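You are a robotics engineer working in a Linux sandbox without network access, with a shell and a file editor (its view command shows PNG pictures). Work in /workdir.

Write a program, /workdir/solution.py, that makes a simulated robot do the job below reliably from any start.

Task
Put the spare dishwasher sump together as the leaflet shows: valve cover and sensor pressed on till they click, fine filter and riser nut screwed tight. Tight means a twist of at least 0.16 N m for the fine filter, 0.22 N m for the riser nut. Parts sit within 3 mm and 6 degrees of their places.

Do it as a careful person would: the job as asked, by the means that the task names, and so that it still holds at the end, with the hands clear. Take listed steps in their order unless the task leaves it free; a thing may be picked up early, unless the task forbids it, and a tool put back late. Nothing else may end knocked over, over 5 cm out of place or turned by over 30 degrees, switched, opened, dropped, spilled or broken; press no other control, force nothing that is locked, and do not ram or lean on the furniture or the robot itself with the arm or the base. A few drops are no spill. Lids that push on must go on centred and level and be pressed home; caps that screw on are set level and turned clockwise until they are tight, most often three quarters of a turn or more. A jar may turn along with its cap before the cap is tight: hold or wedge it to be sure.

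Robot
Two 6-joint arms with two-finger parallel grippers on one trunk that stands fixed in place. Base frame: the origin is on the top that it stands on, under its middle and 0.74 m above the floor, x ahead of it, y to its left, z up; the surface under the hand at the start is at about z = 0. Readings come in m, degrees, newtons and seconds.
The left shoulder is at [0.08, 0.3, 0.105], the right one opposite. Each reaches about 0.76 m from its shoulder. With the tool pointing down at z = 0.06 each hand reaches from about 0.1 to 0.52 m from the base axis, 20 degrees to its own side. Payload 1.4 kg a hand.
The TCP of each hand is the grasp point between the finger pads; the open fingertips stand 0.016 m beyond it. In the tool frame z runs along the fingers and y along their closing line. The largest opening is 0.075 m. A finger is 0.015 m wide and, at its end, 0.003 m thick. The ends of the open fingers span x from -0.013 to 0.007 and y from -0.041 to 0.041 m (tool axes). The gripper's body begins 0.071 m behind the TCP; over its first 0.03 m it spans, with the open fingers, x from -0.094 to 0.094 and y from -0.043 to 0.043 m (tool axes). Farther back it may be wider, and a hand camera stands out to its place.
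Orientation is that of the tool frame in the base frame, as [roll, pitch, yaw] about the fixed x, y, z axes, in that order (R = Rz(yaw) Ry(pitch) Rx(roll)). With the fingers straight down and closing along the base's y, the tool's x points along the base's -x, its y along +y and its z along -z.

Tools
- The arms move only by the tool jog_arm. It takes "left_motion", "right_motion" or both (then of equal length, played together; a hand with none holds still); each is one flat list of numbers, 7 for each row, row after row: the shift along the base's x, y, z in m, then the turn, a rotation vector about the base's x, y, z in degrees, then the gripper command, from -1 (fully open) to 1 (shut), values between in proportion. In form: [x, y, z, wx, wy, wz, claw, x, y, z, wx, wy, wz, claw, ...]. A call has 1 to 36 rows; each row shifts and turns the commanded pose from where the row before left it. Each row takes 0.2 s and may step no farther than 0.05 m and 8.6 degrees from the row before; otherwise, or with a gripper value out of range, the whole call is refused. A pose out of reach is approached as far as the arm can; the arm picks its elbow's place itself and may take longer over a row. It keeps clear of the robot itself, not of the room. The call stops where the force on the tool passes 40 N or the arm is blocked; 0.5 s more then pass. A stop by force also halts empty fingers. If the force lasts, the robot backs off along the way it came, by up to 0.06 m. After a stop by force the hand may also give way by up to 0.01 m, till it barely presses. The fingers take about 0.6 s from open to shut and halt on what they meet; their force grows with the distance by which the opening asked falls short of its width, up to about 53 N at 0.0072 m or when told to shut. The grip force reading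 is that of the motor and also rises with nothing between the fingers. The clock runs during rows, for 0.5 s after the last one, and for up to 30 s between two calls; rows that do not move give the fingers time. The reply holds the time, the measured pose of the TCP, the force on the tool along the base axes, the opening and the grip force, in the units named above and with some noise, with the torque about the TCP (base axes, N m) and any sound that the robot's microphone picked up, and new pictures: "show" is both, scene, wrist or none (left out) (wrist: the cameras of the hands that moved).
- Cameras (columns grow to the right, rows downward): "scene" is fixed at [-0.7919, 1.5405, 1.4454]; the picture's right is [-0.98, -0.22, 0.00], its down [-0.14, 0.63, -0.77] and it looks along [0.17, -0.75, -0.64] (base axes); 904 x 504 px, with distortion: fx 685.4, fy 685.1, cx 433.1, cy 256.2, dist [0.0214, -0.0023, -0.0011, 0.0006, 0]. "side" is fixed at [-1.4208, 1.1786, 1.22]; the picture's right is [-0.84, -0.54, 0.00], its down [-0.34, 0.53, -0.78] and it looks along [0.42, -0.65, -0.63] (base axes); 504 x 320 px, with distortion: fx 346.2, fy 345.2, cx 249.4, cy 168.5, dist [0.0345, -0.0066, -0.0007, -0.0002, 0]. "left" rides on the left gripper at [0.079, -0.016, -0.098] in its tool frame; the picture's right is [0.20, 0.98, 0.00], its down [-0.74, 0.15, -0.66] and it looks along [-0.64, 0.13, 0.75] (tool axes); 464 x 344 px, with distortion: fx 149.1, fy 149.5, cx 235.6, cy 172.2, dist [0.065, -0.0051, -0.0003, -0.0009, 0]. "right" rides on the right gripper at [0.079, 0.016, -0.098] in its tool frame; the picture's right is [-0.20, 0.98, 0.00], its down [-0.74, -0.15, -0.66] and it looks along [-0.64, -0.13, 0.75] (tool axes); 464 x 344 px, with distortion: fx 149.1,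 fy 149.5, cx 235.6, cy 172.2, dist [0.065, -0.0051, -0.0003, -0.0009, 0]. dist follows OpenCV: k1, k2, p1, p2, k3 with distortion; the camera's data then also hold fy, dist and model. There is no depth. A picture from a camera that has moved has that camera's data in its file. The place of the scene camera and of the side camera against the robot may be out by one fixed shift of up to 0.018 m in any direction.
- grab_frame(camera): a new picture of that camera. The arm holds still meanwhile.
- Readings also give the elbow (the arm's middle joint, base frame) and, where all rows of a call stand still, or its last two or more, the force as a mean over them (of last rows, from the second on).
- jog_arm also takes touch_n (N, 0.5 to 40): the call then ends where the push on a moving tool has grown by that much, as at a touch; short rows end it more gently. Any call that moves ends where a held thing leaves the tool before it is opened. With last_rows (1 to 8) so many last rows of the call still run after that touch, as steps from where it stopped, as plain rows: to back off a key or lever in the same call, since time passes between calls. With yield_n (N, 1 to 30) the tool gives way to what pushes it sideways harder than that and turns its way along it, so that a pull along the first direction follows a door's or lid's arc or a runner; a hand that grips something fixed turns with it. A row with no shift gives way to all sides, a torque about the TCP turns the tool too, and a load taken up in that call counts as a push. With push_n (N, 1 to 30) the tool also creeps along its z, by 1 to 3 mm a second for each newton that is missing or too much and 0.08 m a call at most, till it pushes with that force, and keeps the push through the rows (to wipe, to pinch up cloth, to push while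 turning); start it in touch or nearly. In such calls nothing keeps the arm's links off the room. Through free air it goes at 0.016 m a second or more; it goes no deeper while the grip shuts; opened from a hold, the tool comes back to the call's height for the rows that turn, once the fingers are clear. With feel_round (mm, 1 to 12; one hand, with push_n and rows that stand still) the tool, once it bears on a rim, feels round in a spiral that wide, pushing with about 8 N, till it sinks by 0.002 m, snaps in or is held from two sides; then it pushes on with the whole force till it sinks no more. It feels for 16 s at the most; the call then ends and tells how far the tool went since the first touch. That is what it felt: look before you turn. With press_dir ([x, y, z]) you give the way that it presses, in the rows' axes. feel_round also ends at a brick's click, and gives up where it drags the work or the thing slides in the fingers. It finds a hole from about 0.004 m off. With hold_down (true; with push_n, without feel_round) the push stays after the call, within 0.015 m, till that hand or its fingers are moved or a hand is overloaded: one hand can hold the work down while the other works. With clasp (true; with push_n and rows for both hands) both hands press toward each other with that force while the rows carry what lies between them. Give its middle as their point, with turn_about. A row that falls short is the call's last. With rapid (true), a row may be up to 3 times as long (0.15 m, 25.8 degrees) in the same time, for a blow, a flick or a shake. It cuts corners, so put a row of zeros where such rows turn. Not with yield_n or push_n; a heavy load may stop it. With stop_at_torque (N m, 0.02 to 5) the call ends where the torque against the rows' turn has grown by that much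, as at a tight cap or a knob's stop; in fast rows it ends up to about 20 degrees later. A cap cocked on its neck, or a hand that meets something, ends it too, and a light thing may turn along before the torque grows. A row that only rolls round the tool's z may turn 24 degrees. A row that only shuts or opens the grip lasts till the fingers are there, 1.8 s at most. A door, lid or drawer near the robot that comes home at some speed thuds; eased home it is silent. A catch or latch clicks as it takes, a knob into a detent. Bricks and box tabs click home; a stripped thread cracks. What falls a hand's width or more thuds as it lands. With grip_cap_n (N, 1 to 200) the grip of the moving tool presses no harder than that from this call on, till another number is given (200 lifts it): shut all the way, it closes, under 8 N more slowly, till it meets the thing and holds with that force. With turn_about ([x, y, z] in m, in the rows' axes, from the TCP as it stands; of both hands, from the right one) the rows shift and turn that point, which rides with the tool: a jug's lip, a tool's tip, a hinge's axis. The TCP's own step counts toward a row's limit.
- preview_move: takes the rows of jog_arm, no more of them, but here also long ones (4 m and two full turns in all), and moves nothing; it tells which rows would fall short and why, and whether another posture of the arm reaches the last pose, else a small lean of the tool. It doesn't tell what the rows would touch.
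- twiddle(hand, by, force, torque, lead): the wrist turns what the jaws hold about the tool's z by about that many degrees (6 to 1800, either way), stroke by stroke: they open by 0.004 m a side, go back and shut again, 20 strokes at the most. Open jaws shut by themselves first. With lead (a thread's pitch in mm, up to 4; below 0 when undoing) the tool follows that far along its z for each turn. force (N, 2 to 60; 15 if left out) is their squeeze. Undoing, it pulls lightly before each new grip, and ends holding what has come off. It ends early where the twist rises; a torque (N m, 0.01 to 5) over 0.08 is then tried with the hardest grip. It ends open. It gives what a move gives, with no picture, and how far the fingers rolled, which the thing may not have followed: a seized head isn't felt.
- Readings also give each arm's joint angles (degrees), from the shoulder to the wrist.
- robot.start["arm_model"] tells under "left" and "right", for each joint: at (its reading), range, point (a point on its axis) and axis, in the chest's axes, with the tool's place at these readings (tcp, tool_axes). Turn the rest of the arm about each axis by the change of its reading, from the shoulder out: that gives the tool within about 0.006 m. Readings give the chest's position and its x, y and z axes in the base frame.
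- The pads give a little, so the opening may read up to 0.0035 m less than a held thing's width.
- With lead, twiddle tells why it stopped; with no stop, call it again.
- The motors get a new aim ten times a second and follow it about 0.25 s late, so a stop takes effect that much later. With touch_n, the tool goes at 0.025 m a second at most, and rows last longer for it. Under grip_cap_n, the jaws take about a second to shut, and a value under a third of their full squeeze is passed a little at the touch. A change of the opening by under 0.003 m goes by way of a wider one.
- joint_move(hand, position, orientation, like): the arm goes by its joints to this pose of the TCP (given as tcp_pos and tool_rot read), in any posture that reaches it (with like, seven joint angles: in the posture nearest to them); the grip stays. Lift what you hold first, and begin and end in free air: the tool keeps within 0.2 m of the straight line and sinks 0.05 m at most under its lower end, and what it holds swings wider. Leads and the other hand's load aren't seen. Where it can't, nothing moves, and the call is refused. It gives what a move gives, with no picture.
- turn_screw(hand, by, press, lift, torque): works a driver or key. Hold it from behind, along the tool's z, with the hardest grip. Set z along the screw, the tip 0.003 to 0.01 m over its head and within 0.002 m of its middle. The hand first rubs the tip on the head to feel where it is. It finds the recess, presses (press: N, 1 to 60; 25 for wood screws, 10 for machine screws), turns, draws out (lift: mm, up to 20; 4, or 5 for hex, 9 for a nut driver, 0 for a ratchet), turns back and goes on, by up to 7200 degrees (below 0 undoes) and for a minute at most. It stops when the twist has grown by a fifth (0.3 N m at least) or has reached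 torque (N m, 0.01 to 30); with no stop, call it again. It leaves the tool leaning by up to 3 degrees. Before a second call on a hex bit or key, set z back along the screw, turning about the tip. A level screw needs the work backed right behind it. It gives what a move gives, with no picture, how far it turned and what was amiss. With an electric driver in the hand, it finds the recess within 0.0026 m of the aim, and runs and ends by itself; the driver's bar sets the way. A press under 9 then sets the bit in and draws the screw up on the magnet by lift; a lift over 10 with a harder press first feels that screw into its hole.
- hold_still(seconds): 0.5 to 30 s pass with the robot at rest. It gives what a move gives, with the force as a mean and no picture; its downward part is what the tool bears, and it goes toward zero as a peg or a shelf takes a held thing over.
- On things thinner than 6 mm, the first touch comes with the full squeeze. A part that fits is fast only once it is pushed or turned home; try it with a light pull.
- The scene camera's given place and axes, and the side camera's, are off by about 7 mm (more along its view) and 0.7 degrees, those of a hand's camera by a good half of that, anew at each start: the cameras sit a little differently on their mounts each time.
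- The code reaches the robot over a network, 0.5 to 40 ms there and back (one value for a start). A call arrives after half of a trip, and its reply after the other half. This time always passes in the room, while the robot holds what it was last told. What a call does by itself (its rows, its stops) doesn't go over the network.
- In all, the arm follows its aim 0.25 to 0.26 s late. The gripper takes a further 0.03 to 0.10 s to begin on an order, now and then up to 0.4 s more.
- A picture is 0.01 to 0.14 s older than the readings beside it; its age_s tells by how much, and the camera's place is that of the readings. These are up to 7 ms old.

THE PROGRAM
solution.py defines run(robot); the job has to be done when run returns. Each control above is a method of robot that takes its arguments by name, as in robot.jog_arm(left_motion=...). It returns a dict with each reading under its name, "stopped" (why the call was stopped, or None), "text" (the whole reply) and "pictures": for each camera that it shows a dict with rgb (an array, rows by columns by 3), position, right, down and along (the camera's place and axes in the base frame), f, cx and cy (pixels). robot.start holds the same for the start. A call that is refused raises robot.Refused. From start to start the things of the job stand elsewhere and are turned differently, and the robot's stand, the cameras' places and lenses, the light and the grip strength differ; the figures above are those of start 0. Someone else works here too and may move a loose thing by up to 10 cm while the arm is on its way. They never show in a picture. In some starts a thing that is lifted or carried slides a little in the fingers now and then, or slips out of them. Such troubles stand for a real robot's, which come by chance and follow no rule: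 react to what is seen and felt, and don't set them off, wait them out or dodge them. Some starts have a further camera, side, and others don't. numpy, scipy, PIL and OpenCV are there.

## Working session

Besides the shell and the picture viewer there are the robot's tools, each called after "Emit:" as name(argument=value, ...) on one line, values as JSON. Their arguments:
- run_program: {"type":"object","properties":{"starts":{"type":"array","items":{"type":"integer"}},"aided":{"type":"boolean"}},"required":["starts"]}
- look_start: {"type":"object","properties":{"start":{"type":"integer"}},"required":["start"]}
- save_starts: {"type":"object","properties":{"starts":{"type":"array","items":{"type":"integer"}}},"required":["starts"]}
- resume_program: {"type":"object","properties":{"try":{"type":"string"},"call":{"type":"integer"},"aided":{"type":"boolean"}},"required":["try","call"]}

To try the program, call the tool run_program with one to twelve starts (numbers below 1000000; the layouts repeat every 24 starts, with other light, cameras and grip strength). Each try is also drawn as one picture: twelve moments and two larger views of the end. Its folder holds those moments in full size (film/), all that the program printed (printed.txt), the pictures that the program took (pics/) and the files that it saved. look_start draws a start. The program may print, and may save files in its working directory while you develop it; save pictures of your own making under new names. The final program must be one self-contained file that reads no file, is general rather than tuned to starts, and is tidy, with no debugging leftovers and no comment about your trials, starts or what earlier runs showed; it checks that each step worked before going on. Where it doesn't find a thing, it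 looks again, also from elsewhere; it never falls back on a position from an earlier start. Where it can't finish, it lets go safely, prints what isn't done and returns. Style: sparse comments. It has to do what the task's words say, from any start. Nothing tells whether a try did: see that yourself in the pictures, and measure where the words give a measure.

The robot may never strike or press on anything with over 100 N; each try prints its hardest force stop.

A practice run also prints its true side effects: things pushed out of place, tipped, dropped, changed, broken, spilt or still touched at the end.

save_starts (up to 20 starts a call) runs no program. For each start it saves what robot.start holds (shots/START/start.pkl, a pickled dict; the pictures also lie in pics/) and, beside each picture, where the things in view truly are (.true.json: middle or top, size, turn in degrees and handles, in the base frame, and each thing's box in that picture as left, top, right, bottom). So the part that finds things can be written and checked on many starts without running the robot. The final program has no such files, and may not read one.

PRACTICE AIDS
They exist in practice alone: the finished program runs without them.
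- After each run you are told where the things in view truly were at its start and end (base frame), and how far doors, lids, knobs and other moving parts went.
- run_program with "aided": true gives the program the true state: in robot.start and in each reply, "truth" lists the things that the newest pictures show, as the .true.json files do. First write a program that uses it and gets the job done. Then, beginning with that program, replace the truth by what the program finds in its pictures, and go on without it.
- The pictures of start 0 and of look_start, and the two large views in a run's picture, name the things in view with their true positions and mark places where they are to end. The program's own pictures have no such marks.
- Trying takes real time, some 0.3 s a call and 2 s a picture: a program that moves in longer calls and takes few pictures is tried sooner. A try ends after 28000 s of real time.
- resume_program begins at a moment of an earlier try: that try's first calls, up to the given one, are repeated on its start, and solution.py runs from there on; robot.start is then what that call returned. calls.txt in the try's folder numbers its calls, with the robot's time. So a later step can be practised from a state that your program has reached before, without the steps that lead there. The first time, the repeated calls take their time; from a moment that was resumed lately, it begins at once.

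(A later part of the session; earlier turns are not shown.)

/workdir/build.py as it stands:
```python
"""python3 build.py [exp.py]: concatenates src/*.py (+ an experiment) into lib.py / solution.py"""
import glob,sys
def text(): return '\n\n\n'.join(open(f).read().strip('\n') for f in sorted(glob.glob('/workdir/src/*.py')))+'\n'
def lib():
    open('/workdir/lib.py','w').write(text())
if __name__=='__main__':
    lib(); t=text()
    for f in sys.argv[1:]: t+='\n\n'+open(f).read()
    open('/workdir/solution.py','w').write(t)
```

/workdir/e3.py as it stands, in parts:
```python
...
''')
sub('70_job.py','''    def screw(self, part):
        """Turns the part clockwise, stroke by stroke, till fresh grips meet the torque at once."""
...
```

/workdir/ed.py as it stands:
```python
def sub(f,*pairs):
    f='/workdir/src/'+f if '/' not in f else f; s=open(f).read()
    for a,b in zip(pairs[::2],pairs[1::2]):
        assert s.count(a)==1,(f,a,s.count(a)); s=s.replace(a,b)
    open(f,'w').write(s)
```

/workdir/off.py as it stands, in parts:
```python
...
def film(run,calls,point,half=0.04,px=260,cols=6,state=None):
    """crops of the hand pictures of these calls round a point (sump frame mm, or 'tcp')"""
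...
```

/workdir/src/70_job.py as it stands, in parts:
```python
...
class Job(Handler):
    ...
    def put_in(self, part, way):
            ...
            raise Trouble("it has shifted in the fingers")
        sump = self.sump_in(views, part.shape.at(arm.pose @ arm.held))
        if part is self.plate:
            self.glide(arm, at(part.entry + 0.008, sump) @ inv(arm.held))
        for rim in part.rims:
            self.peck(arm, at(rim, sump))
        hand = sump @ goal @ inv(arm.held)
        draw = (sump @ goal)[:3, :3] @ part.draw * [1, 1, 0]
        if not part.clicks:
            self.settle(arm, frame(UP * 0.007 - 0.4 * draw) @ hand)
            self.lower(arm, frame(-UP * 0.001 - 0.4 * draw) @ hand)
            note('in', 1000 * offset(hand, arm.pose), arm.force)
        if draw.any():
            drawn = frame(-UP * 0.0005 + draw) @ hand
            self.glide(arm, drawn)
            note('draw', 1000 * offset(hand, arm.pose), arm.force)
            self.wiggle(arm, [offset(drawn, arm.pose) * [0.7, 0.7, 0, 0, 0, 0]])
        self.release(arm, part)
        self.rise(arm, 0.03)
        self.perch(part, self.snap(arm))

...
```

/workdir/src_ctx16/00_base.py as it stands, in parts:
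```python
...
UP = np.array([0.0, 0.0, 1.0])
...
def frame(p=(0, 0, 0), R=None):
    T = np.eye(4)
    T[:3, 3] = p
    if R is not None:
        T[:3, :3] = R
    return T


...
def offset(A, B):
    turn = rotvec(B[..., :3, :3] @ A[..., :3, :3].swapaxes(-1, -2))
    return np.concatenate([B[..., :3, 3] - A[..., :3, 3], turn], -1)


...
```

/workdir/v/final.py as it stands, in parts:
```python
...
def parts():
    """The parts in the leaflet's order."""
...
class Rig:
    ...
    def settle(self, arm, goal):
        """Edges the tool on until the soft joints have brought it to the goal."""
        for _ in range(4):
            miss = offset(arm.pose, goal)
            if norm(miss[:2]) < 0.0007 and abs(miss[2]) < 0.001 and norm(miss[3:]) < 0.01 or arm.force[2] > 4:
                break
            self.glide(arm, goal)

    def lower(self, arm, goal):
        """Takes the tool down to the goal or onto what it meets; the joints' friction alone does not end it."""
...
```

```bash
cd /workdir; ls runs/047_start318/ | head -40; python3 - <<'E'
from off import *
import glob
st=sorted(glob.glob('runs/047_start318/state_*.pkl'),key=lambda s:int(s.split('_')[-1][:-4]))
print(st)
L,V,d=film('047_start318',[297,299,310,355,367],[0,0,80],half=0.07,px=400,cols=4,state='runs/047_start318/state_310.pkl')
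print([v.i for v in V])
E
```

```text
base.txt
calls.pkl
calls.txt
film
film.png
log.pkl
notes.txt
pics
printed.txt
solution.py
state_103.pkl
state_126.pkl
state_145.pkl
state_154.pkl
state_170.pkl
state_193.pkl
state_199.pkl
state_238.pkl
state_259.pkl
state_288.pkl
state_310.pkl
state_356.pkl
state_404.pkl
state_452.pkl
state_463.pkl
state_471.pkl
state_517.pkl
state_561.pkl
state_607.pkl
state_617.pkl
state_661.pkl
state_671.pkl
state_75.pkl
state_97.pkl
['runs/047_start318/state_75.pkl', 'runs/047_start318/state_97.pkl', 'runs/047_start318/state_103.pkl', 'runs/047_start318/state_126.pkl', 'runs/047_start318/state_145.pkl', 'runs/047_start318/state_154.pkl', 'runs/047_start318/state_170.pkl', 'runs/047_start318/state_193.pkl', 'runs/047_start318/state_199.pkl', 'runs/047_start318/state_238.pkl', 'runs/047_start318/state_259.pkl', 'runs/047_start318/state_288.pkl', 'runs/047_start318/state_310.pkl', 'runs/047_start318/state_356.pkl', 'runs/047_start318/state_404.pkl', 'runs/047_start318/state_452.pkl', 'runs/047_start318/state_463.pkl', 'runs/047_start318/state_471.pkl', 'runs/047_start318/state_517.pkl', 'runs/047_start318/state_561.pkl', 'runs/047_start318/state_607.pkl', 'runs/047_start318/state_617.pkl', 'runs/047_start318/state_661.pkl', 'runs/047_start318/state_671.pkl']
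[297, 299, 310, 367]
```

View /workdir/v/a.png

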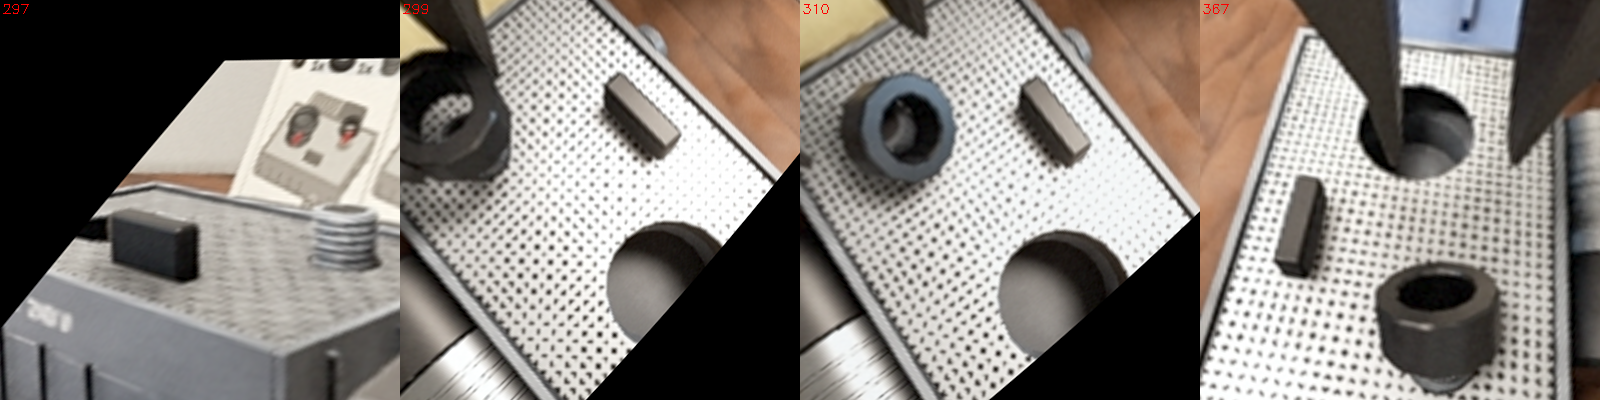

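```bash
cd /workdir; for r in 040_start200 040_start205 041_start215 042_start217 044_start280; do echo == $r; W=170 ./n.sh $r | grep -B5 -A3 "place riser nut" | head -9; done; sed -n 60,119p src/40_robot.py; sed -n 159,200p src/60_handling.py
```

```text
== 040_start200
195 inhand 0.84 [-0.3 -0.2 0.5 42. -5.7 0.6] 0.0364 (array([ 7.1, -0.5, 0.6]), 2)
195 sump 0.83 [0.3 0.6 0.2 0.1 0.1 2.2]
198 peck [-0.9 -0.6 3. 0.4 -2.6 1.8] [-0.1 -0.3 0.6]
202 in [ 2. -0.6 5.7 -5.6 -8.5 3.7] [ 1.6 -0.6 5.2]
205 sump 0.8 [-0.6 -0.4 0.1 1.2 0. -1.6]
205 place riser nut 0.83 [ 0.4 0.5 7.8 -11.9 -12.4 -0. ] {[0.319, 0.11, 0.082], 'tilt': 0} 0.97
205 KEEP
210 stroke 0.0366 119 [ 0.5 -1.2 -1. ] [1.4 1. 0.7] 
215 stroke 0.0367 119 [ 0.9 0.1 -0.6] [ 1.8 -3.2 2.2] 
== 040_start205
256 peck [-0.2 -0.4 2.4 3.5 -2.8 -1. ] [-1.8 -0.4 1.7]
257 more [ 0.1 0.1 2.5 3.5 -2.8 0.8] [0.8 0. 2.3]
258 peck [ 0.5 -0.5 2.9 -2.8 -3.4 1.3] [-0.1 0.2 1.1]
262 in [ 0.5 -1. 4.9 -1.9 -1.9 -2.3] [1.7 0.5 3.7]
265 sump 0.76 [-0.2 -0.4 0.4 1.5 -0.1 1.2]
265 place riser nut 0.49 [ 0.9 -0.6 0.7 6.4 9.5 -0. ] {[0.319, 0.114, 0.085], 'tilt': 27} 0.96
265 KEEP
269 stroke 0.0365 119 [ 0. -1.2 -2.5] [-1.9 0.6 0.8] 
274 stroke 0.0367 119 [-0.2 0. -0.4] [ 1.1 -0.6 1.7] 
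== 041_start215
234 more [-0.8 1.2 2.3 -0.5 8.6 -0.5] [0.4 0.5 4.2]
235 peck [ 0.5 0. 2.7 0.1 3. -0.6] [0.2 1.7 1.1]
236 more [ 0.7 -0.8 6. -1.5 3.4 -0.5] [ 0. -1.2 1.2]
240 in [ 0.8 0. 5.1 -7.7 -17. -0.7] [-0.5 -0.4 4.3]
243 sump 0.59 [ 0.5 -0.6 0.5 -0.5 1.2 0.2]
243 place riser nut 0.92 [-0.3 0.9 7.1 -6. -1.6 -0. ] {[0.335, 0.15, 0.082], 'tilt': 0} 0.94
243 KEEP
248 stroke 0.0366 120 [ 0.7 -0.8 -1.4] [ 1.5 -0.7 2.6] 
254 stroke 0.0363 120 [ 0.5 -1. -0.2] [ 2.7 -0.3 2.2] 
== 042_start217
223 sump 0.65 [-0.1 0.2 0.7 1.5 0.4 2.9]
229 peck [-0.4 0.1 2.4 2.6 7.1 -0.8] [-0.1 -0.5 0.7]
230 more [-0.3 -0.5 5.5 1.4 8.3 -0.8] [-0.1 -0.6 0.2]
235 in [ 0.9 -0.4 5. -8.7 -10.7 -2.4] [-0.5 0.3 3.9]
238 sump 0.63 [-0.5 0.5 0.8 1.5 0.7 2.3]
238 place riser nut 0.83 [ 0.5 0.9 6.2 4.8 -11.3 -0.1] {[0.266, 0.153, 0.082], 'tilt': 0} 0.96
238 KEEP
244 stroke 0.0368 119 [ 0.7 -0.9 -1.4] [-0.2 -1.6 -0.8] 
252 stroke 0.0366 119 [ 0.2 -1. -1.4] [-0.2 -0.5 0.1] 
== 044_start280
316 peck [-0.1 -0.8 -0.4 -0.9 -3.5 -1.3] [ 1.1 -0.5 2.8]
317 peck [ 0.6 1.6 1.8 0.1 -2.1 4.1] [ 1. -0.9 0.7]
318 more [ 0.7 1.8 4.3 1.2 -0.7 4.2] [ 0.9 -1.8 0.5]
322 in [ 0.7 -0.8 6.7 -5.4 -4.7 2.1] [-0.7 -0.9 2.8]
325 sump 0.79 [ 0.5 0.5 -0.1 -0.6 0.4 3.3]
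325 place riser nut 0.95 [ -0.3 -0.5 8.1 -16.2 21.2 0.1] {[0.354, 0.143, 0.082], 'tilt': 0} 0.97
325 KEEP
333 stroke 0.0364 119 [-0.2 -1.1 -0.3] [-1.6 1.8 -0.3] 
338 stroke 0.0364 120 [ 0.6 -1.6 -0.9] [ 2.6 -1.9 0.9] 
    def steps(self, path):
        """One row from each of these postures to the next."""
        poses = self.chain(path)[0]
        moves = offset(poses[:-1], poses[1:])
        return np.c_[moves[:, :3], deg(moves[:, 3:]), np.full(len(moves), 1 - 2 * self.opening / OPEN)]

    def still(self, count=1):
        return np.tile([0, 0, 0, 0, 0, 0, 1 - 2 * self.opening / OPEN], (count, 1))


class Rig:
    """The two arms: moves that keep clear of what is known to stand about, and pictures."""

    def __init__(self, robot):
        self.robot, self.reply, self.heard = robot, robot.start, ""
        self.aim, self.setbacks = (None, None), []
        self.arms = [Arm(robot.start, side) for side in ("left", "right")]
        self.furniture = [drum(45, (0, 900))] + [Solid((20, 100), (-105, 105), (0, 8)).at(frame(arm.foot * [0, 1, 0]))
                                                 for arm in self.arms]

    def other(self, arm):
        return self.arms[arm is self.arms[0]]

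    def jog(self, motions, **options):
        for first in range(0, max(map(len, motions.values())), 36):
            calls = {arm.side + "_motion": rows[first:first + 36].ravel().tolist() for arm, rows in motions.items()}
            try:
                self.reply = self.robot.jog_arm(**calls, **options)
            except self.robot.Refused as refusal:
                raise NoWay(f"a move was refused: {refusal}") from refusal
            self.heard += self.reply.get("heard") or ""
            for arm in self.arms:
                arm.note(self.reply)
            if self.reply["stopped"] and not options: note('STOP', self.reply["stopped"])
            if "would meet" in self.reply["text"] or "out of reach" in self.reply["text"]:
                raise NoWay("an arm cannot go that way")
            if "left the tool" in self.reply["text"]:
                raise Trouble("it has slipped out of the fingers")
            if self.reply["stopped"]:
                break
        return self.reply["stopped"]

    def follow(self, arm, path, speed=0.2, **options):
        return self.jog({arm: arm.rows(path, speed)}, **options)

    def glide(self, arm, goal, speed=0.06, **options):
        """Takes the tool straight to the goal, and back again if it veers off."""
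        path = arm.line(goal)
        rows = arm.rows(path, speed)
        stop = self.jog({arm: rows}, **options)
        if not stop and norm(offset(arm.pose, arm.true(path[-1]))[:2]) > 0.015:
            self.jog({arm: np.c_[-rows[::-1, :6], rows[:, 6]]})
            raise NoWay(f"the {arm.side} arm does not follow")
        return stop

    def wiggle(self, arm, offsets, **options):
        """Takes the tool through these offsets from where it is, a row each."""
        poses = np.array([arm.pose] + [nudged(arm.pose, x) for x in offsets])
        return self.jog({arm: arm.steps(arm.solve(poses, arm.q)[0])}, **options)

    def inspect(self, arm, part):
        """Notes how the part sits in the fingers, in which it may have slid; returns the view if it shows there."""
        views = self.snap(arm)
        if arm.width < min(0.4 * part.width, 0.004):
            raise Trouble("it has slipped out of the fingers")
        spread, pinch = [0.0015, 0.001, 0.001, 0.04, 0.06, 0.03], arm.pose @ frame(UP * (TIP - part.depth))
        fits = [fit(part.shape, frame(-UP * slide) @ arm.pose @ arm.held, views, spread, (4, 2, 1.5), about=pinch)
                for slide in (0, -0.003, 0.003, 0.006, 0.009)]
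        seen = max(fits, key=lambda seen: seen.odds + 7 * (seen is fits[0]))
        note('inhand', round(seen.share, 2), 1000 * offset(arm.held, inv(arm.pose) @ seen.pose), arm.width, slid(self, arm, part, seen.pose))
        if seen.share > 0.3:
            self.take(arm, part, inv(arm.pose) @ seen.pose)
            return views

    def release(self, arm, part):
        part.pose, arm.held, arm.load = arm.pose @ arm.held, None, None
        self.spread(arm, arm.width + 0.009)

    def set_down(self, part, way):
        arm, pose = way.arm, way.hand @ inv(way.hold)
        self.approach(arm, frame(UP * HOVER) @ way.hand, way.q)
        self.inspect(arm, part)
        hand = pose @ inv(arm.held)
        if self.gaps(arm, arm.solve(hand, way.q)[0], [TABLE]).min() < 0:
            hand = frame((pose - way.hand @ arm.held)[:3, 3]) @ way.hand
        self.glide(arm, frame(UP * 0.012) @ hand)
        early = self.lower(arm, frame(-UP * 0.0015) @ hand) > 0.004
        note('setdown', 1000 * offset(hand, arm.pose), part.name, tru(self, part.name))
        self.release(arm, part)
        self.rise(arm, HOVER)
        if part.tilt < 3 and arm.stance[2, 2] > 0.99 and not early:
            part.pose = self.rested(part, part.pose)
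        else:
            self.find(part, part.middle)

    def lay_aside(self, arm, part):
        """Sets the held part down as it lay before, wherever there is room for it."""
        for spot in self.clearings(part, arm.pose[:3, 3]):
            yaws, lifts = np.transpose(list(product(rad(range(0, 360, 15)), (0, 0.003, 0.008))))
            poses = np.array([part.laid(spot + UP * lift, yaw, arm.stance) for yaw, lift in zip(yaws, lifts)])
            ways = self.ways(part, poses, inv(arm.held)[None], HOVER, 2000 * lifts, arm.width + PLAY)
            way = ways[self.arms.index(arm)]
```

```bash
cd /workdir; mkdir -p src_ctx17; cp src/*.py src_ctx17/; python3 - <<'E'
from ed import sub
sub('70_job.py',"""        if not part.clicks:
            self.settle(arm, frame(UP * 0.007 - 0.4 * draw) @ hand)
            self.lower(arm, frame(-UP * 0.001 - 0.4 * draw) @ hand)
""","""        if not part.clicks:
            if any(part.rims < goal[2, 3] + 0.01):
                # it is only just past the rim, so it goes straight on down from where it went in
                hand = frame(offset(hand, arm.pose)[:3] * [1, 1, 0]) @ hand
            else:
                self.settle(arm, frame(UP * 0.007 - 0.4 * draw) @ hand)
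            self.lower(arm, frame(-UP * 0.001 - 0.4 * draw) @ hand)
""")
E
grep -n "def offset" -A6 src/00_base.py; grep -n "def frame" -A8 src/00_base.py; grep -n "def plan" -A42 src/60_handling.py; python3 final.py; wc solution.py; python3 -c "
import solution as s, numpy as np
for p in s.parts(): print(p.name, p.rims, (p.home@p.drop)[2,3], any(p.rims < (p.home@p.drop)[2,3]+0.01))"
```

```text
66:def offset(A, B):
67-    turn = rotvec(B[..., :3, :3] @ A[..., :3, :3].swapaxes(-1, -2))
68-    return np.concatenate([B[..., :3, 3] - A[..., :3, 3], turn], -1)
69-
70-
71-def carry(T, P):
72-    P = np.asarray(P)
41:def frame(p=(0, 0, 0), R=None):
42-    T = np.eye(4)
43-    T[:3, 3] = p
44-    if R is not None:
45-        T[:3, :3] = R
46-    return T
47-
48-
49-def twist(x):
81:    def plan(self, part):
82-        """Ways to pick the part and to put it down, and whether that is at its place or a stopover."""
83-        holds, homes = self.homeward(part)
84-
85-        def direct(pose):
86-            return cheapest(self.ways(part, part.spins(pose), holds), homes)
87-
88-        def fitting(pose):
89-            return price(direct(pose))
90-
91-        def righting(pose):
92-            return min(way.cost for way in self.ways(part, part.spins(pose), part.holds(RIGHTING)))
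93-
94-        pair = None
95-        if part.tilt < TOPPLED:
96-            if fitting(part.pose) < np.inf:
97-                return *direct(part.pose), True
98-            pair = self.stopover(part, 0, SHALLOW, fitting)
99-        elif len(part.rests) > 1:
100-            pair = self.stopover(part, 0, RIGHTING, fitting) or self.stopover(part, part.rests[1], STEEP, righting)
101-        return pair and (*pair, False)
102-
103-    def pick(self, part, way, slide=np.zeros(3)):
104-        """Takes the part this way, coming in and going out by the slide; tells whether it was still there."""
105-        arm, part.pose = way.arm, way.hand @ inv(way.hold)
106-        arm.opening = way.opening
107-        self.approach(arm, frame(slide + UP * HOVER) @ way.hand, way.q)
108-        seen = fit(part.shape, part.pose, self.snap(arm), [0.004, 0.004, 0.0003, 0.002, 0.002, 0.03],
109-                   (6, 3, 1.5), self.screens(part.middle, part))
110-        note('hover', part.name, round(seen.share, 2), 1000 * offset(part.pose, seen.pose))
111-        if seen.share > 0.35:
112-            part.pose = seen.pose
113-        elif norm(part.middle - part.unseen_at) > 0.005:
114-            part.unseen_at = part.middle
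115-            self.find(part, part.middle)
116-            return False
117-        hand = part.pose @ way.hold
118-        self.glide(arm, frame(slide) @ backed(hand, 0.014))
119-        self.settle(arm, frame(slide) @ backed(hand, 0.014))
120-        self.lower(arm, frame(slide) @ hand)
121-        note('down', 1000 * offset(arm.pose, hand))
122-        if offset(hand, arm.pose)[2] < 0.007 and slide.any():
123-            self.glide(arm, hand, 0.025)
1856 lines; longest 120 ; over 120: 0
 1855 11770 93025 solution.py
riser seal [] 0.08 False
valve ball [] 0.0487 False
water sensor [0.0475] 0.041299999999999996 True
valve cover [0.0502] 0.0428 True
sieve plate [0.0822] 0.0679 False
riser nut [0.081] 0.0736 True
fine filter [0.0636 0.0397] 0.0173 False
coarse strainer [0.082] 0.0513 False
```

Emit:
run_program(starts=[319,320,321,322,323,324,325,326,327,328,329,330], aided=false)

```text
start 319: the program ran to its end; ended at 1833 s after 860 calls; force stops 0; side effects: none; picture: runs/048_start319/film.png
truly, at the start (base frame, m): spare sump unit middle [0.321, 0.152, 0.041], turned -87.0 degrees; riser seal middle [0.223, 0.39, 0.016], turned -90.0 degrees; sieve plate middle [0.301, 0.476, 0.025], turned -139.0 degrees; coarse strainer middle [0.394, -0.257, 0.025], turned 163.0 degrees; valve cover middle [0.429, -0.18, 0.008], turned 110.0 degrees; water sensor middle [0.171, 0.05, 0.01], turned 62.0 degrees; fine filter middle [0.296, -0.098, 0.038], turned -27.0 degrees; riser nut middle [0.293, -0.239, 0.009], turned -28.0 degrees; red tea towel middle [0.349, -0.324, 0.021], its own corners [[0.224, -0.327, 0.001], [0.316, -0.373, 0.001], [0.489, -0.273, 0.001], [0.376, -0.37, 0.022]], 19% lying open; blue parts tray middle [0.301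, 0.39, 0.008], turned -90.0 degrees; beige parts tray middle [0.301, -0.079, 0.007], turned -90.0 degrees; sump leaflet middle [0.586, 0.156, 0.133], turned -90.0 degrees; green glass cloth middle [0.303, 0.647, 0.022], its own corners [[0.358, 0.699, 0.007], [0.318, 0.6, 0.001], [0.367, 0.617, 0.032], [0.238, 0.773, 0.001]], 25% lying open; beige narrow tray middle [0.311, -0.184, -0.305], turned -90.0 degrees
truly, at the end (base frame, m): spare sump unit middle [0.32, 0.148, 0.041], turned -84.0 degrees; riser seal middle [0.328, 0.101, 0.057], turned 118.0 degrees; sieve plate middle [0.302, 0.145, 0.072], turned -84.0 degrees; coarse strainer middle [0.394, -0.257, 0.025], turned 163.0 degrees; valve cover middle [0.276, 0.131, 0.051], turned 179.0 degrees; fine filter middle [0.298, -0.092, 0.038], turned -27.0 degrees; riser nut middle [0.327, 0.101, 0.073], turned -80.0 degrees; blue parts tray middle [0.301, 0.39, 0.008], turned -90.0 degrees; red tea towel middle [0.349, -0.324, 0.021], its own corners [[0.224, -0.327, 0.001], [0.316, -0.373, 0.001], [0.489, -0.273, 0.001], [0.376, -0.37, 0.022]], 19% lying open; green glass cloth middle [0.303, 0.647, 0.022], its own corners [[0.358, 0.699, 0.006], [0.318, 0.6, 0.001], [0.367, 0.617, 0.032], [0.238, 0.773, 0.001]], 25% lying open; beige parts tray middle [0.301, -0.079, 0.007], turned -90.0 degrees
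riser nut: it is not at its place
riser nut: the fingers missed it
riser nut: the riser nut is nowhere to be seen
riser nut: no hand can take it from where it lies
riser nut: the fingers came down on something
riser nut: the riser nut is nowhere to be seen
riser nut: the riser nut is nowhere to be seen
riser nut: the riser nut is nowhere to be seen
riser nut: the riser nut is nowhere to be seen
Stopped: the riser nut could not be fitted
Not done: riser nut, fine filter, coarse strainer

start 320: the program ran to its end; ended at 638 s after 377 calls; force stops 0; side effects: none; picture: runs/048_start320/film.png
truly, at the start (base frame, m): spare sump unit middle [0.315, 0.158, 0.041], turned -88.0 degrees; valve ball middle [0.185, 0.041, 0.008], turned -67.0 degrees; riser seal middle [0.215, 0.39, 0.016], turned -88.0 degrees; sieve plate middle [0.323, 0.393, 0.026], turned -88.0 degrees; coarse strainer middle [0.435, -0.115, 0.025], turned -113.0 degrees; valve cover middle [0.142, 0.066, 0.008], turned 24.0 degrees; water sensor middle [0.339, -0.224, 0.01], turned -151.0 degrees; fine filter middle [0.327, -0.125, 0.038], turned 133.0 degrees; riser nut middle [0.15, -0.127, 0.009], turned -64.0 degrees; red tea towel middle [0.35, -0.323, 0.021], its own corners [[0.225, -0.327, 0.001], [0.316, -0.373, 0.001], [0.49, -0.273, 0.001], [0.38, -0.37, 0.023]], 19% lying open; blue parts tray middle [0.293, 0.392, 0.008], turned -88.0 degrees; beige parts tray middle [0.299, -0.085, 0.007], turned -91.0 degrees; sump leaflet middle [0.586, 0.156, 0.133], turned -90.0 degrees; green glass cloth middle [0.303, 0.647, 0.022], its own corners [[0.358, 0.699, 0.007], [0.318, 0.6, 0.001], [0.367, 0.617, 0.032], [0.238, 0.773, 0.001]], 25% lying open
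truly, at the end (base frame, m): spare sump unit middle [0.315, 0.158, 0.041], turned -88.0 degrees; riser seal middle [0.318, 0.11, 0.057], turned 165.0 degrees; sieve plate middle [0.298, 0.157, 0.072], turned -88.0 degrees; coarse strainer middle [0.297, 0.2, 0.077], turned -88.0 degrees; valve cover middle [0.27, 0.145, 0.051], turned 110.0 degrees; fine filter middle [0.296, 0.2, 0.048], turned 93.0 degrees; riser nut middle [0.319, 0.11, 0.073], turned -15.0 degrees; blue parts tray middle [0.293, 0.392, 0.008], turned -88.0 degrees; red tea towel middle [0.35, -0.323, 0.021], its own corners [[0.225, -0.327, 0.001], [0.316, -0.373, 0.001], [0.49, -0.273, 0.001], [0.38, -0.37, 0.023]], 19% lying open; green glass cloth middle [0.303, 0.647, 0.022], its own corners [[0.358, 0.699, 0.007], [0.318, 0.6, 0.001], [0.367, 0.617, 0.032], [0.238, 0.773, 0.001]], 25% lying open; beige parts tray middle [0.299, -0.085, 0.007], turned -91.0 degrees; sump leaflet middle [0.586, 0.156, 0.133], turned -90.0 degrees
The sump is assembled.

start 321: the program ran to its end; ended at 883 s after 521 calls; force stops 0; side effects: none; picture: runs/048_start321/film.png
truly, at the start (base frame, m): spare sump unit middle [0.352, 0.191, 0.041], turned -90.0 degrees; riser seal middle [0.259, 0.426, 0.016], turned -90.0 degrees; sieve plate middle [0.305, 0.5, 0.026], turned -40.0 degrees; coarse strainer middle [0.344, -0.097, 0.029], turned 139.0 degrees; valve cover middle [0.382, -0.024, 0.012], turned 175.0 degrees; water sensor middle [0.182, -0.042, 0.01], turned 100.0 degrees; fine filter middle [0.338, -0.228, 0.034], turned -94.0 degrees; riser nut middle [0.165, -0.126, 0.009], turned 30.0 degrees; red tea towel middle [0.387, -0.291, 0.023], its own corners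 [[0.265, -0.292, 0.001], [0.341, -0.338, 0.001], [0.504, -0.224, 0.001], [0.426, -0.343, 0.012]], 18% lying open; blue parts tray middle [0.337, 0.426, 0.008], turned -90.0 degrees; beige parts tray middle [0.337, -0.044, 0.007], turned -90.0 degrees; sump leaflet middle [0.621, 0.191, 0.133], turned -90.0 degrees; green glass cloth middle [0.339, 0.682, 0.022], its own corners [[0.393, 0.734, 0.007], [0.354, 0.636, 0.001], [0.402, 0.653, 0.032], [0.273, 0.808, 0.001]], 25% lying open; spares tray middle [0.396, 0.351, -0.306], turned -90.0 degrees; beige narrow tray middle [0.346, -0.149, -0.305], turned -90.0 degrees; spray disc middle [0.276, -0.149, -0.302], turned -90.0 degrees
truly, at the end (base frame, m): spare sump unit middle [0.352, 0.191, 0.041], turned -90.0 degrees; sieve plate middle [0.333, 0.19, 0.072], turned -90.0 degrees; coarse strainer middle [0.334, 0.233, 0.077], turned -91.0 degrees; fine filter middle [0.334, 0.233, 0.048], turned 140.0 degrees; riser nut middle [0.354, 0.143, 0.073], turned -124.0 degrees; blue parts tray middle [0.337, 0.426, 0.008], turned -90.0 degrees; red tea towel middle [0.387, -0.291, 0.023], its own corners [[0.265, -0.292, 0.001], [0.341, -0.338, 0.001], [0.504, -0.224, 0.001], [0.426, -0.343, 0.012]], 18% lying open; green glass cloth middle [0.339, 0.682, 0.022], its own corners [[0.393, 0.734, 0.007], [0.354, 0.636, 0.001], [0.402, 0.653, 0.032], [0.273, 0.808, 0.001]], 25% lying open; beige parts tray middle [0.335, -0.048, 0.007], turned -90.0 degrees
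The sump is assembled.

start 322: the program ran to its end; ended at 731 s after 467 calls; force stops 0; side effects: none; picture: runs/048_start322/film.png
truly, at the start (base frame, m): spare sump unit middle [0.307, 0.01, 0.041], turned -91.0 degrees; riser seal middle [0.22, 0.247, 0.016], turned -91.0 degrees; sieve plate middle [0.328, 0.244, 0.026], turned -91.0 degrees; coarse strainer middle [0.348, -0.324, 0.029], turned -19.0 degrees; valve cover middle [0.323, -0.396, 0.008], turned 175.0 degrees; water sensor middle [0.145, -0.066, 0.01], turned 86.0 degrees; fine filter middle [0.374, -0.198, 0.038], turned -97.0 degrees; riser nut middle [0.224, -0.193, 0.013], turned 132.0 degrees; blue parts tray middle [0.298, 0.245, 0.008], turned -91.0 degrees; beige parts tray middle [0.306, -0.243, 0.007], turned -97.0 degrees; red tea towel middle [0.35, -0.465, 0.021], its own corners [[0.224, -0.469, 0.001], [0.315, -0.515, 0.001], [0.489, -0.411, 0.003], [0.381, -0.513, 0.018]], 19% lying open; green glass cloth middle [0.303, 0.505, 0.022], its own corners [[0.358, 0.557, 0.007], [0.318, 0.459, 0.001], [0.367, 0.476, 0.032], [0.238, 0.631, 0.001]], 25% lying open; sump leaflet middle [0.586, 0.014, 0.133], turned -90.0 degrees; grey narrow tray middle [0.311, 0.354, -0.305], turned -90.0 degrees; beige narrow tray middle [0.311, -0.326, -0.305], turned -90.0 degrees; spares tray middle [0.361, 0.174, -0.306], turned -90.0 degrees
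truly, at the end (base frame, m): spare sump unit middle [0.307, 0.01, 0.041], turned -92.0 degrees; sieve plate middle [0.289, 0.01, 0.072], turned -92.0 degrees; coarse strainer middle [0.291, 0.052, 0.077], turned -91.0 degrees; fine filter middle [0.291, 0.052, 0.048], turned -83.0 degrees; riser nut middle [0.308, -0.038, 0.073], turned 77.0 degrees; green glass cloth middle [0.303, 0.505, 0.022], its own corners [[0.358, 0.557, 0.007], [0.318, 0.459, 0.001], [0.367, 0.476, 0.032], [0.238, 0.631, 0.001]], 25% lying open; red tea towel middle [0.351, -0.464, 0.02], its own corners [[0.223, -0.469, 0.001], [0.315, -0.515, 0.001], [0.49, -0.412, 0.001], [0.386, -0.514, 0.013]], 19% lying open; blue parts tray middle [0.298, 0.245, 0.008], turned -91.0 degrees; beige parts tray middle [0.306, -0.242, 0.007], turned -97.0 degrees
The sump is assembled.

start 323: the program ran to its end; ended at 665 s after 389 calls; force stops 0; side effects: none; picture: runs/048_start323/film.png
truly, at the start (base frame, m): spare sump unit middle [0.352, 0.191, 0.041], turned -90.0 degrees; riser seal middle [0.259, 0.426, 0.016], turned -90.0 degrees; sieve plate middle [0.327, 0.513, 0.025], turned -110.0 degrees; coarse strainer middle [0.124, -0.097, 0.025], turned 142.0 degrees; valve cover middle [0.339, -0.179, 0.008], turned -78.0 degrees; water sensor middle [0.381, 0.0, 0.014], turned -165.0 degrees; fine filter middle [0.13, 0.118, 0.034], turned -135.0 degrees; riser nut middle [0.463, -0.198, 0.009], turned 119.0 degrees; red tea towel middle [0.386, -0.288, 0.021], its own corners [[0.26, -0.292, 0.001], [0.351, -0.338, 0.001], [0.525, -0.237, 0.001], [0.416, -0.334, 0.023]], 19% lying open; blue parts tray middle [0.337, 0.426, 0.008], turned -90.0 degrees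; beige parts tray middle [0.337, -0.044, 0.007], turned -78.0 degrees; sump leaflet middle [0.626, 0.193, 0.133], turned -91.0 degrees; green glass cloth middle [0.339, 0.682, 0.022], its own corners [[0.393, 0.734, 0.007], [0.354, 0.636, 0.001], [0.402, 0.653, 0.032], [0.273, 0.808, 0.001]], 25% lying open
truly, at the end (base frame, m): spare sump unit middle [0.351, 0.191, 0.041], turned -90.0 degrees; sieve plate middle [0.333, 0.19, 0.072], turned -90.0 degrees; coarse strainer middle [0.334, 0.233, 0.077], turned -91.0 degrees; fine filter middle [0.334, 0.233, 0.048], turned 164.0 degrees; riser nut middle [0.354, 0.143, 0.073], turned 112.0 degrees; blue parts tray middle [0.336, 0.426, 0.008], turned -90.0 degrees; red tea towel middle [0.386, -0.288, 0.021], its own corners [[0.26, -0.292, 0.001], [0.351, -0.338, 0.001], [0.525, -0.237, 0.001], [0.416, -0.334, 0.023]], 19% lying open; green glass cloth middle [0.339, 0.682, 0.022], its own corners [[0.393, 0.734, 0.007], [0.354, 0.636, 0.001], [0.402, 0.653, 0.032], [0.273, 0.808, 0.001]], 25% lying open; beige parts tray middle [0.337, -0.044, 0.007], turned -78.0 degrees
The sump is assembled.

start 324: the program ran to its end; ended at 636 s after 360 calls; force stops 0; side effects: none; picture: runs/048_start324/film.png
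truly, at the start (base frame, m): spare sump unit middle [0.352, 0.191, 0.041], turned -90.0 degrees; riser seal middle [0.255, 0.433, 0.016], turned -90.0 degrees; sieve plate middle [0.363, 0.522, 0.025], turned -53.0 degrees; coarse strainer middle [0.47, -0.116, 0.025], turned 103.0 degrees; valve cover middle [0.102, -0.108, 0.008], turned -38.0 degrees; water sensor middle [0.173, 0.11, 0.01], turned -79.0 degrees; fine filter middle [0.409, -0.045, 0.038], turned -36.0 degrees; riser nut middle [0.207, -0.067, 0.009], turned 146.0 degrees; red tea towel middle [0.386, -0.288, 0.021], its own corners [[0.26, -0.292, 0.001], [0.351, -0.338, 0.001], [0.525, -0.237, 0.001], [0.416, -0.334, 0.023]], 19% lying open; blue parts tray middle [0.333, 0.432, 0.008], turned -90.0 degrees; beige parts tray middle [0.337, -0.044, 0.007], turned -90.0 degrees; sump leaflet middle [0.621, 0.191, 0.133], turned -90.0 degrees; green glass cloth middle [0.338, 0.686, 0.022], its own corners [[0.394, 0.733, 0.002], [0.353, 0.636, 0.001], [0.401, 0.651, 0.034], [0.276, 0.819, 0.001]], 26% lying open; beige narrow tray middle [0.346, -0.149, -0.305], turned -90.0 degrees; spray disc middle [0.276, -0.149, -0.302], turned -90.0 degrees
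truly, at the end (base frame, m): spare sump unit middle [0.352, 0.191, 0.041], turned -90.0 degrees; sieve plate middle [0.333, 0.19, 0.072], turned -90.0 degrees; coarse strainer middle [0.334, 0.232, 0.077], turned -90.0 degrees; fine filter middle [0.334, 0.233, 0.048], turned 17.0 degrees; riser nut middle [0.354, 0.143, 0.073], turned 13.0 degrees; blue parts tray middle [0.333, 0.433, 0.008], turned -90.0 degrees; red tea towel middle [0.386, -0.288, 0.021], its own corners [[0.26, -0.292, 0.001], [0.351, -0.338, 0.001], [0.525, -0.237, 0.001], [0.416, -0.334, 0.023]], 19% lying open; green glass cloth middle [0.337, 0.685, 0.021], its own corners [[0.394, 0.734, 0.003], [0.353, 0.636, 0.001], [0.392, 0.657, 0.041], [0.276, 0.82, 0.001]], 27% lying open; beige parts tray middle [0.337, -0.044, 0.007], turned -90.0 degrees
The sump is assembled.

start 325: the program ran to its end; ended at 705 s after 389 calls; force stops 0; side effects: none; picture: runs/048_start325/film.png
truly, at the start (base frame, m): spare sump unit middle [0.315, 0.167, 0.041], turned -87.0 degrees; riser seal middle [0.21, 0.397, 0.016], turned -87.0 degrees; sieve plate middle [0.318, 0.402, 0.026], turned -87.0 degrees; coarse strainer middle [0.344, -0.231, 0.025], turned 144.0 degrees; valve cover middle [0.067, 0.168, 0.008], turned -67.0 degrees; water sensor middle [0.255, -0.06, 0.014], turned -115.0 degrees; fine filter middle [0.363, -0.027, 0.038], turned -90.0 degrees; riser nut middle [0.434, -0.08, 0.009], turned -116.0 degrees; red tea towel middle [0.351, -0.324, 0.021], its own corners [[0.224, -0.328, 0.001], [0.316, -0.373, 0.001], [0.481, -0.265, 0.001], [0.381, -0.372, 0.021]], 19% lying open; blue parts tray middle [0.288, 0.4, 0.008], turned -87.0 degrees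; beige parts tray middle [0.301, -0.079, 0.007], turned -90.0 degrees; sump leaflet middle [0.586, 0.156, 0.133], turned -90.0 degrees; green glass cloth middle [0.303, 0.647, 0.022], its own corners [[0.358, 0.699, 0.007], [0.318, 0.6, 0.001], [0.367, 0.617, 0.032], [0.238, 0.773, 0.001]], 25% lying open; beige narrow tray middle [0.311, -0.184, -0.305], turned -90.0 degrees
truly, at the end (base frame, m): spare sump unit middle [0.315, 0.167, 0.041], turned -88.0 degrees; riser seal middle [0.319, 0.119, 0.057], turned -178.0 degrees; sieve plate middle [0.297, 0.166, 0.072], turned -87.0 degrees; coarse strainer middle [0.296, 0.208, 0.077], turned 93.0 degrees; valve cover middle [0.269, 0.153, 0.051], turned -37.0 degrees; fine filter middle [0.295, 0.208, 0.048], turned -75.0 degrees; riser nut middle [0.319, 0.119, 0.073], turned 23.0 degrees; blue parts tray middle [0.288, 0.4, 0.008], turned -87.0 degrees; red tea towel middle [0.351, -0.324, 0.021], its own corners [[0.224, -0.328, 0.001], [0.316, -0.373, 0.001], [0.481, -0.265, 0.001], [0.381, -0.372, 0.021]], 19% lying open; green glass cloth middle [0.303, 0.647, 0.022], its own corners [[0.358, 0.699, 0.007], [0.318, 0.6, 0.001], [0.367, 0.617, 0.032], [0.238, 0.773, 0.001]], 25% lying open; beige parts tray middle [0.298, -0.08, 0.007], turned -90.0 degrees; sump leaflet middle [0.586, 0.156, 0.133], turned -90.0 degrees
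The sump is assembled.

start 326: the program ran to its end; ended at 959 s after 576 calls; force stops 0; side effects: none; picture: runs/048_start326/film.png
truly, at the start (base frame, m): spare sump unit middle [0.323, 0.159, 0.041], turned -95.0 degrees; valve ball middle [0.421, -0.111, 0.008], turned 7.0 degrees; riser seal middle [0.2, 0.375, 0.016], turned -78.0 degrees; sieve plate middle [0.363, 0.466, 0.025], turned -151.0 degrees; coarse strainer middle [0.109, 0.006, 0.025], turned -92.0 degrees; valve cover middle [0.436, -0.206, 0.008], turned 169.0 degrees; water sensor middle [0.442, -0.032, 0.008], turned 88.0 degrees; fine filter middle [0.165, -0.106, 0.034], turned -57.0 degrees; riser nut middle [0.305, -0.251, 0.009], turned -63.0 degrees; red tea towel middle [0.35, -0.323, 0.021], its own corners [[0.224, -0.327, 0.001], [0.316, -0.373, 0.001], [0.482, -0.266, 0.001], [0.378, -0.37, 0.025]], 19% lying open; blue parts tray middle [0.277, 0.392, 0.008], turned -78.0 degrees; beige parts tray middle [0.301, -0.079, 0.007], turned -90.0 degrees; sump leaflet middle [0.604, 0.172, 0.133], turned -93.0 degrees; green glass cloth middle [0.303, 0.647, 0.022], its own corners [[0.358, 0.699, 0.007], [0.318, 0.6, 0.001], [0.367, 0.617, 0.032], [0.238, 0.773, 0.001]], 25% lying open
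truly, at the end (base frame, m): spare sump unit middle [0.323, 0.159, 0.041], turned -95.0 degrees; sieve plate middle [0.306, 0.16, 0.072], turned -95.0 degrees; coarse strainer middle [0.31, 0.202, 0.077], turned 84.0 degrees; fine filter middle [0.309, 0.202, 0.048], turned -154.0 degrees; riser nut middle [0.321, 0.111, 0.073], turned -18.0 degrees; blue parts tray middle [0.277, 0.392, 0.008], turned -78.0 degrees; red tea towel middle [0.35, -0.323, 0.021], its own corners [[0.224, -0.327, 0.001], [0.316, -0.373, 0.001], [0.482, -0.266, 0.001], [0.378, -0.37, 0.025]], 19% lying open; green glass cloth middle [0.303, 0.647, 0.022], its own corners [[0.358, 0.699, 0.007], [0.318, 0.6, 0.001], [0.367, 0.617, 0.032], [0.238, 0.773, 0.001]], 25% lying open; beige parts tray middle [0.301, -0.079, 0.007], turned -90.0 degrees
fine filter: the fingers came down on something
The sump is assembled.

start 327: the program ran to its end; ended at 716 s after 409 calls; force stops 0; side effects: none; picture: runs/048_start327/film.png
truly, at the start (base frame, m): spare sump unit middle [0.316, 0.156, 0.041], turned -90.0 degrees; riser seal middle [0.215, 0.39, 0.016], turned -88.0 degrees; sieve plate middle [0.391, 0.433, 0.025], turned -147.0 degrees; coarse strainer middle [0.375, -0.117, 0.029], turned -159.0 degrees; valve cover middle [0.44, -0.203, 0.008], turned 177.0 degrees; fine filter middle [0.329, -0.259, 0.034], turned 119.0 degrees; red tea towel middle [0.347, -0.332, 0.026], its own corners [[0.231, -0.325, 0.001], [0.315, -0.374, 0.001], [0.475, -0.269, 0.001], [0.42, -0.369, 0.002]], 17% lying open; blue parts tray middle [0.293, 0.392, 0.008], turned -88.0 degrees; beige parts tray middle [0.301, -0.079, 0.007], turned -90.0 degrees; sump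 leaflet middle [0.586, 0.156, 0.133], turned -90.0 degrees; green glass cloth middle [0.303, 0.647, 0.022], its own corners [[0.358, 0.699, 0.007], [0.318, 0.6, 0.001], [0.367, 0.617, 0.032], [0.238, 0.773, 0.001]], 25% lying open; beige narrow tray middle [0.311, -0.184, -0.305], turned -90.0 degrees
truly, at the end (base frame, m): spare sump unit middle [0.316, 0.156, 0.041], turned -90.0 degrees; sieve plate middle [0.299, 0.156, 0.072], turned -90.0 degrees; coarse strainer middle [0.299, 0.198, 0.077], turned -91.0 degrees; fine filter middle [0.299, 0.198, 0.048], turned -75.0 degrees; riser nut middle [0.318, 0.108, 0.073], turned -142.0 degrees; blue parts tray middle [0.293, 0.393, 0.008], turned -88.0 degrees; red tea towel middle [0.346, -0.323, 0.02], its own corners [[0.224, -0.327, 0.001], [0.315, -0.374, 0.001], [0.478, -0.271, 0.001], [0.426, -0.359, 0.011]], 20% lying open; green glass cloth middle [0.303, 0.647, 0.022], its own corners [[0.358, 0.699, 0.007], [0.318, 0.6, 0.001], [0.367, 0.617, 0.032], [0.238, 0.773, 0.001]], 25% lying open; beige parts tray middle [0.301, -0.079, 0.007], turned -90.0 degrees; sump leaflet middle [0.586, 0.156, 0.133], turned -90.0 degrees
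The sump is assembled.

start 328: the program ran to its end; ended at 832 s after 504 calls; force stops 0; side effects: none; picture: runs/048_start328/film.png
truly, at the start (base frame, m): spare sump unit middle [0.352, 0.191, 0.041], turned -90.0 degrees; riser seal middle [0.259, 0.426, 0.016], turned -90.0 degrees; sieve plate middle [0.367, 0.426, 0.026], turned -90.0 degrees; coarse strainer middle [0.305, -0.192, 0.025], turned -73.0 degrees; valve cover middle [0.47, -0.048, 0.008], turned 141.0 degrees; water sensor middle [0.251, -0.122, 0.012], turned -88.0 degrees; fine filter middle [0.333, -0.104, 0.038], turned 34.0 degrees; riser nut middle [0.131, 0.046, 0.009], turned -41.0 degrees; red tea towel middle [0.386, -0.288, 0.021], its own corners [[0.26, -0.292, 0.001], [0.351, -0.338, 0.001], [0.525, -0.237, 0.001], [0.416, -0.334, 0.023]], 19% lying open; blue parts tray middle [0.337, 0.426, 0.008], turned -90.0 degrees; beige parts tray middle [0.339, -0.062, 0.007], turned -90.0 degrees; sump leaflet middle [0.621, 0.191, 0.133], turned -90.0 degrees; green glass cloth middle [0.339, 0.682, 0.022], its own corners [[0.393, 0.734, 0.007], [0.354, 0.636, 0.001], [0.402, 0.653, 0.032], [0.273, 0.808, 0.001]], 25% lying open; beige narrow tray middle [0.346, -0.149, -0.305], turned -90.0 degrees; spray disc middle [0.276, -0.149, -0.302], turned -90.0 degrees
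truly, at the end (base frame, m): spare sump unit middle [0.352, 0.192, 0.041], turned -91.0 degrees; sieve plate middle [0.335, 0.192, 0.072], turned -91.0 degrees; coarse strainer middle [0.334, 0.234, 0.077], turned -91.0 degrees; fine filter middle [0.334, 0.234, 0.048], turned 100.0 degrees; riser nut middle [0.353, 0.144, 0.073], turned -148.0 degrees; blue parts tray middle [0.337, 0.426, 0.008], turned -90.0 degrees; red tea towel middle [0.386, -0.288, 0.021], its own corners [[0.26, -0.292, 0.001], [0.351, -0.338, 0.001], [0.525, -0.237, 0.001], [0.416, -0.334, 0.023]], 19% lying open; green glass cloth middle [0.339, 0.682, 0.022], its own corners [[0.393, 0.734, 0.007], [0.354, 0.636, 0.001], [0.402, 0.653, 0.032], [0.273, 0.808, 0.001]], 25% lying open; beige parts tray middle [0.339, -0.062, 0.007], turned -90.0 degrees
The sump is assembled.

start 329: the program ran to its end; ended at 765 s after 429 calls; force stops 0; side effects: none; picture: runs/048_start329/film.png
truly, at the start (base frame, m): spare sump unit middle [0.316, -0.127, 0.041], turned -90.0 degrees; valve ball middle [0.312, -0.5, 0.008], turned -87.0 degrees; riser seal middle [0.211, 0.099, 0.016], turned -84.0 degrees; sieve plate middle [0.388, 0.148, 0.024], turned -127.0 degrees; coarse strainer middle [0.363, -0.537, 0.025], turned 157.0 degrees; valve cover middle [0.276, -0.343, 0.012], turned -144.0 degrees; water sensor middle [0.316, -0.392, 0.014], turned 151.0 degrees; fine filter middle [0.183, -0.537, 0.034], turned -21.0 degrees; riser nut middle [0.143, -0.41, 0.009], turned -64.0 degrees; red tea towel middle [0.346, -0.606, 0.022], its own corners [[0.225, -0.609, 0.001], [0.316, -0.656, 0.001], [0.475, -0.541, 0.001], [0.385, -0.651, 0.018]], 18% lying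 open; blue parts tray middle [0.289, 0.107, 0.008], turned -84.0 degrees; green glass cloth middle [0.303, 0.364, 0.022], its own corners [[0.358, 0.416, 0.007], [0.318, 0.318, 0.001], [0.367, 0.334, 0.032], [0.238, 0.49, 0.001]], 25% lying open; beige parts tray middle [0.301, -0.374, 0.007], turned -91.0 degrees; sump leaflet middle [0.586, -0.127, 0.133], turned -90.0 degrees
truly, at the end (base frame, m): spare sump unit middle [0.316, -0.127, 0.041], turned -90.0 degrees; riser seal middle [0.318, -0.175, 0.057], turned -94.0 degrees; sieve plate middle [0.299, -0.128, 0.072], turned -90.0 degrees; coarse strainer middle [0.299, -0.086, 0.077], turned -90.0 degrees; valve cover middle [0.271, -0.139, 0.051], turned -106.0 degrees; fine filter middle [0.299, -0.085, 0.048], turned 79.0 degrees; riser nut middle [0.319, -0.175, 0.073], turned -169.0 degrees; green glass cloth middle [0.303, 0.364, 0.022], its own corners [[0.358, 0.416, 0.007], [0.318, 0.318, 0.001], [0.367, 0.334, 0.032], [0.238, 0.49, 0.001]], 25% lying open; beige parts tray middle [0.301, -0.374, 0.007], turned -91.0 degrees; red tea towel middle [0.347, -0.603, 0.021], its own corners [[0.223, -0.611, 0.001], [0.316, -0.656, 0.001], [0.478, -0.542, 0.001], [0.386, -0.648, 0.021]], 19% lying open; blue parts tray middle [0.289, 0.107, 0.008], turned -84.0 degrees
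coarse strainer: the fingers missed it
The sump is assembled.

start 330: the program ran to its end; ended at 655 s after 373 calls; force stops 0; side effects: none; picture: runs/048_start330/film.png
truly, at the start (base frame, m): spare sump unit middle [0.31, 0.151, 0.041], turned -86.0 degrees; valve ball middle [0.278, -0.156, 0.012], turned -74.0 degrees; riser seal middle [0.203, 0.39, 0.016], turned -88.0 degrees; sieve plate middle [0.279, 0.486, 0.024], turned 45.0 degrees; coarse strainer middle [0.386, -0.154, 0.029], turned -104.0 degrees; valve cover middle [0.209, -0.146, 0.013], turned 67.0 degrees; water sensor middle [0.102, -0.049, 0.01], turned 44.0 degrees; fine filter middle [0.363, -0.027, 0.038], turned -90.0 degrees; riser nut middle [0.261, -0.233, 0.009], turned -48.0 degrees; red tea towel middle [0.35, -0.323, 0.021], its own corners [[0.225, -0.327, 0.001], [0.316, -0.373, 0.001], [0.49, -0.273, 0.001], [0.38, -0.37, 0.023]], 19% lying open; blue parts tray middle [0.281, 0.393, 0.008], turned -88.0 degrees; beige parts tray middle [0.301, -0.079, 0.007], turned -90.0 degrees; sump leaflet middle [0.586, 0.156, 0.133], turned -90.0 degrees; green glass cloth middle [0.303, 0.647, 0.022], its own corners [[0.358, 0.699, 0.006], [0.318, 0.6, 0.001], [0.367, 0.618, 0.032], [0.236, 0.772, 0.001]], 25% lying open; beige narrow tray middle [0.311, -0.184, -0.305], turned -90.0 degrees
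truly, at the end (base frame, m): spare sump unit middle [0.31, 0.151, 0.041], turned -86.0 degrees; sieve plate middle [0.291, 0.149, 0.072], turned -86.0 degrees; coarse strainer middle [0.29, 0.191, 0.077], turned 94.0 degrees; fine filter middle [0.289, 0.191, 0.048], turned 72.0 degrees; riser nut middle [0.315, 0.103, 0.073], turned -105.0 degrees; blue parts tray middle [0.281, 0.393, 0.008], turned -88.0 degrees; red tea towel middle [0.35, -0.323, 0.021], its own corners [[0.225, -0.327, 0.001], [0.316, -0.373, 0.001], [0.49, -0.273, 0.001], [0.38, -0.37, 0.023]], 19% lying open; green glass cloth middle [0.303, 0.647, 0.022], its own corners [[0.358, 0.699, 0.006], [0.318, 0.6, 0.001], [0.367, 0.618, 0.032], [0.236, 0.772, 0.001]], 25% lying open; beige parts tray middle [0.3, -0.078, 0.007], turned -90.0 degrees; sump leaflet middle [0.586, 0.156, 0.133], turned -90.0 degrees
The sump is assembled.
```

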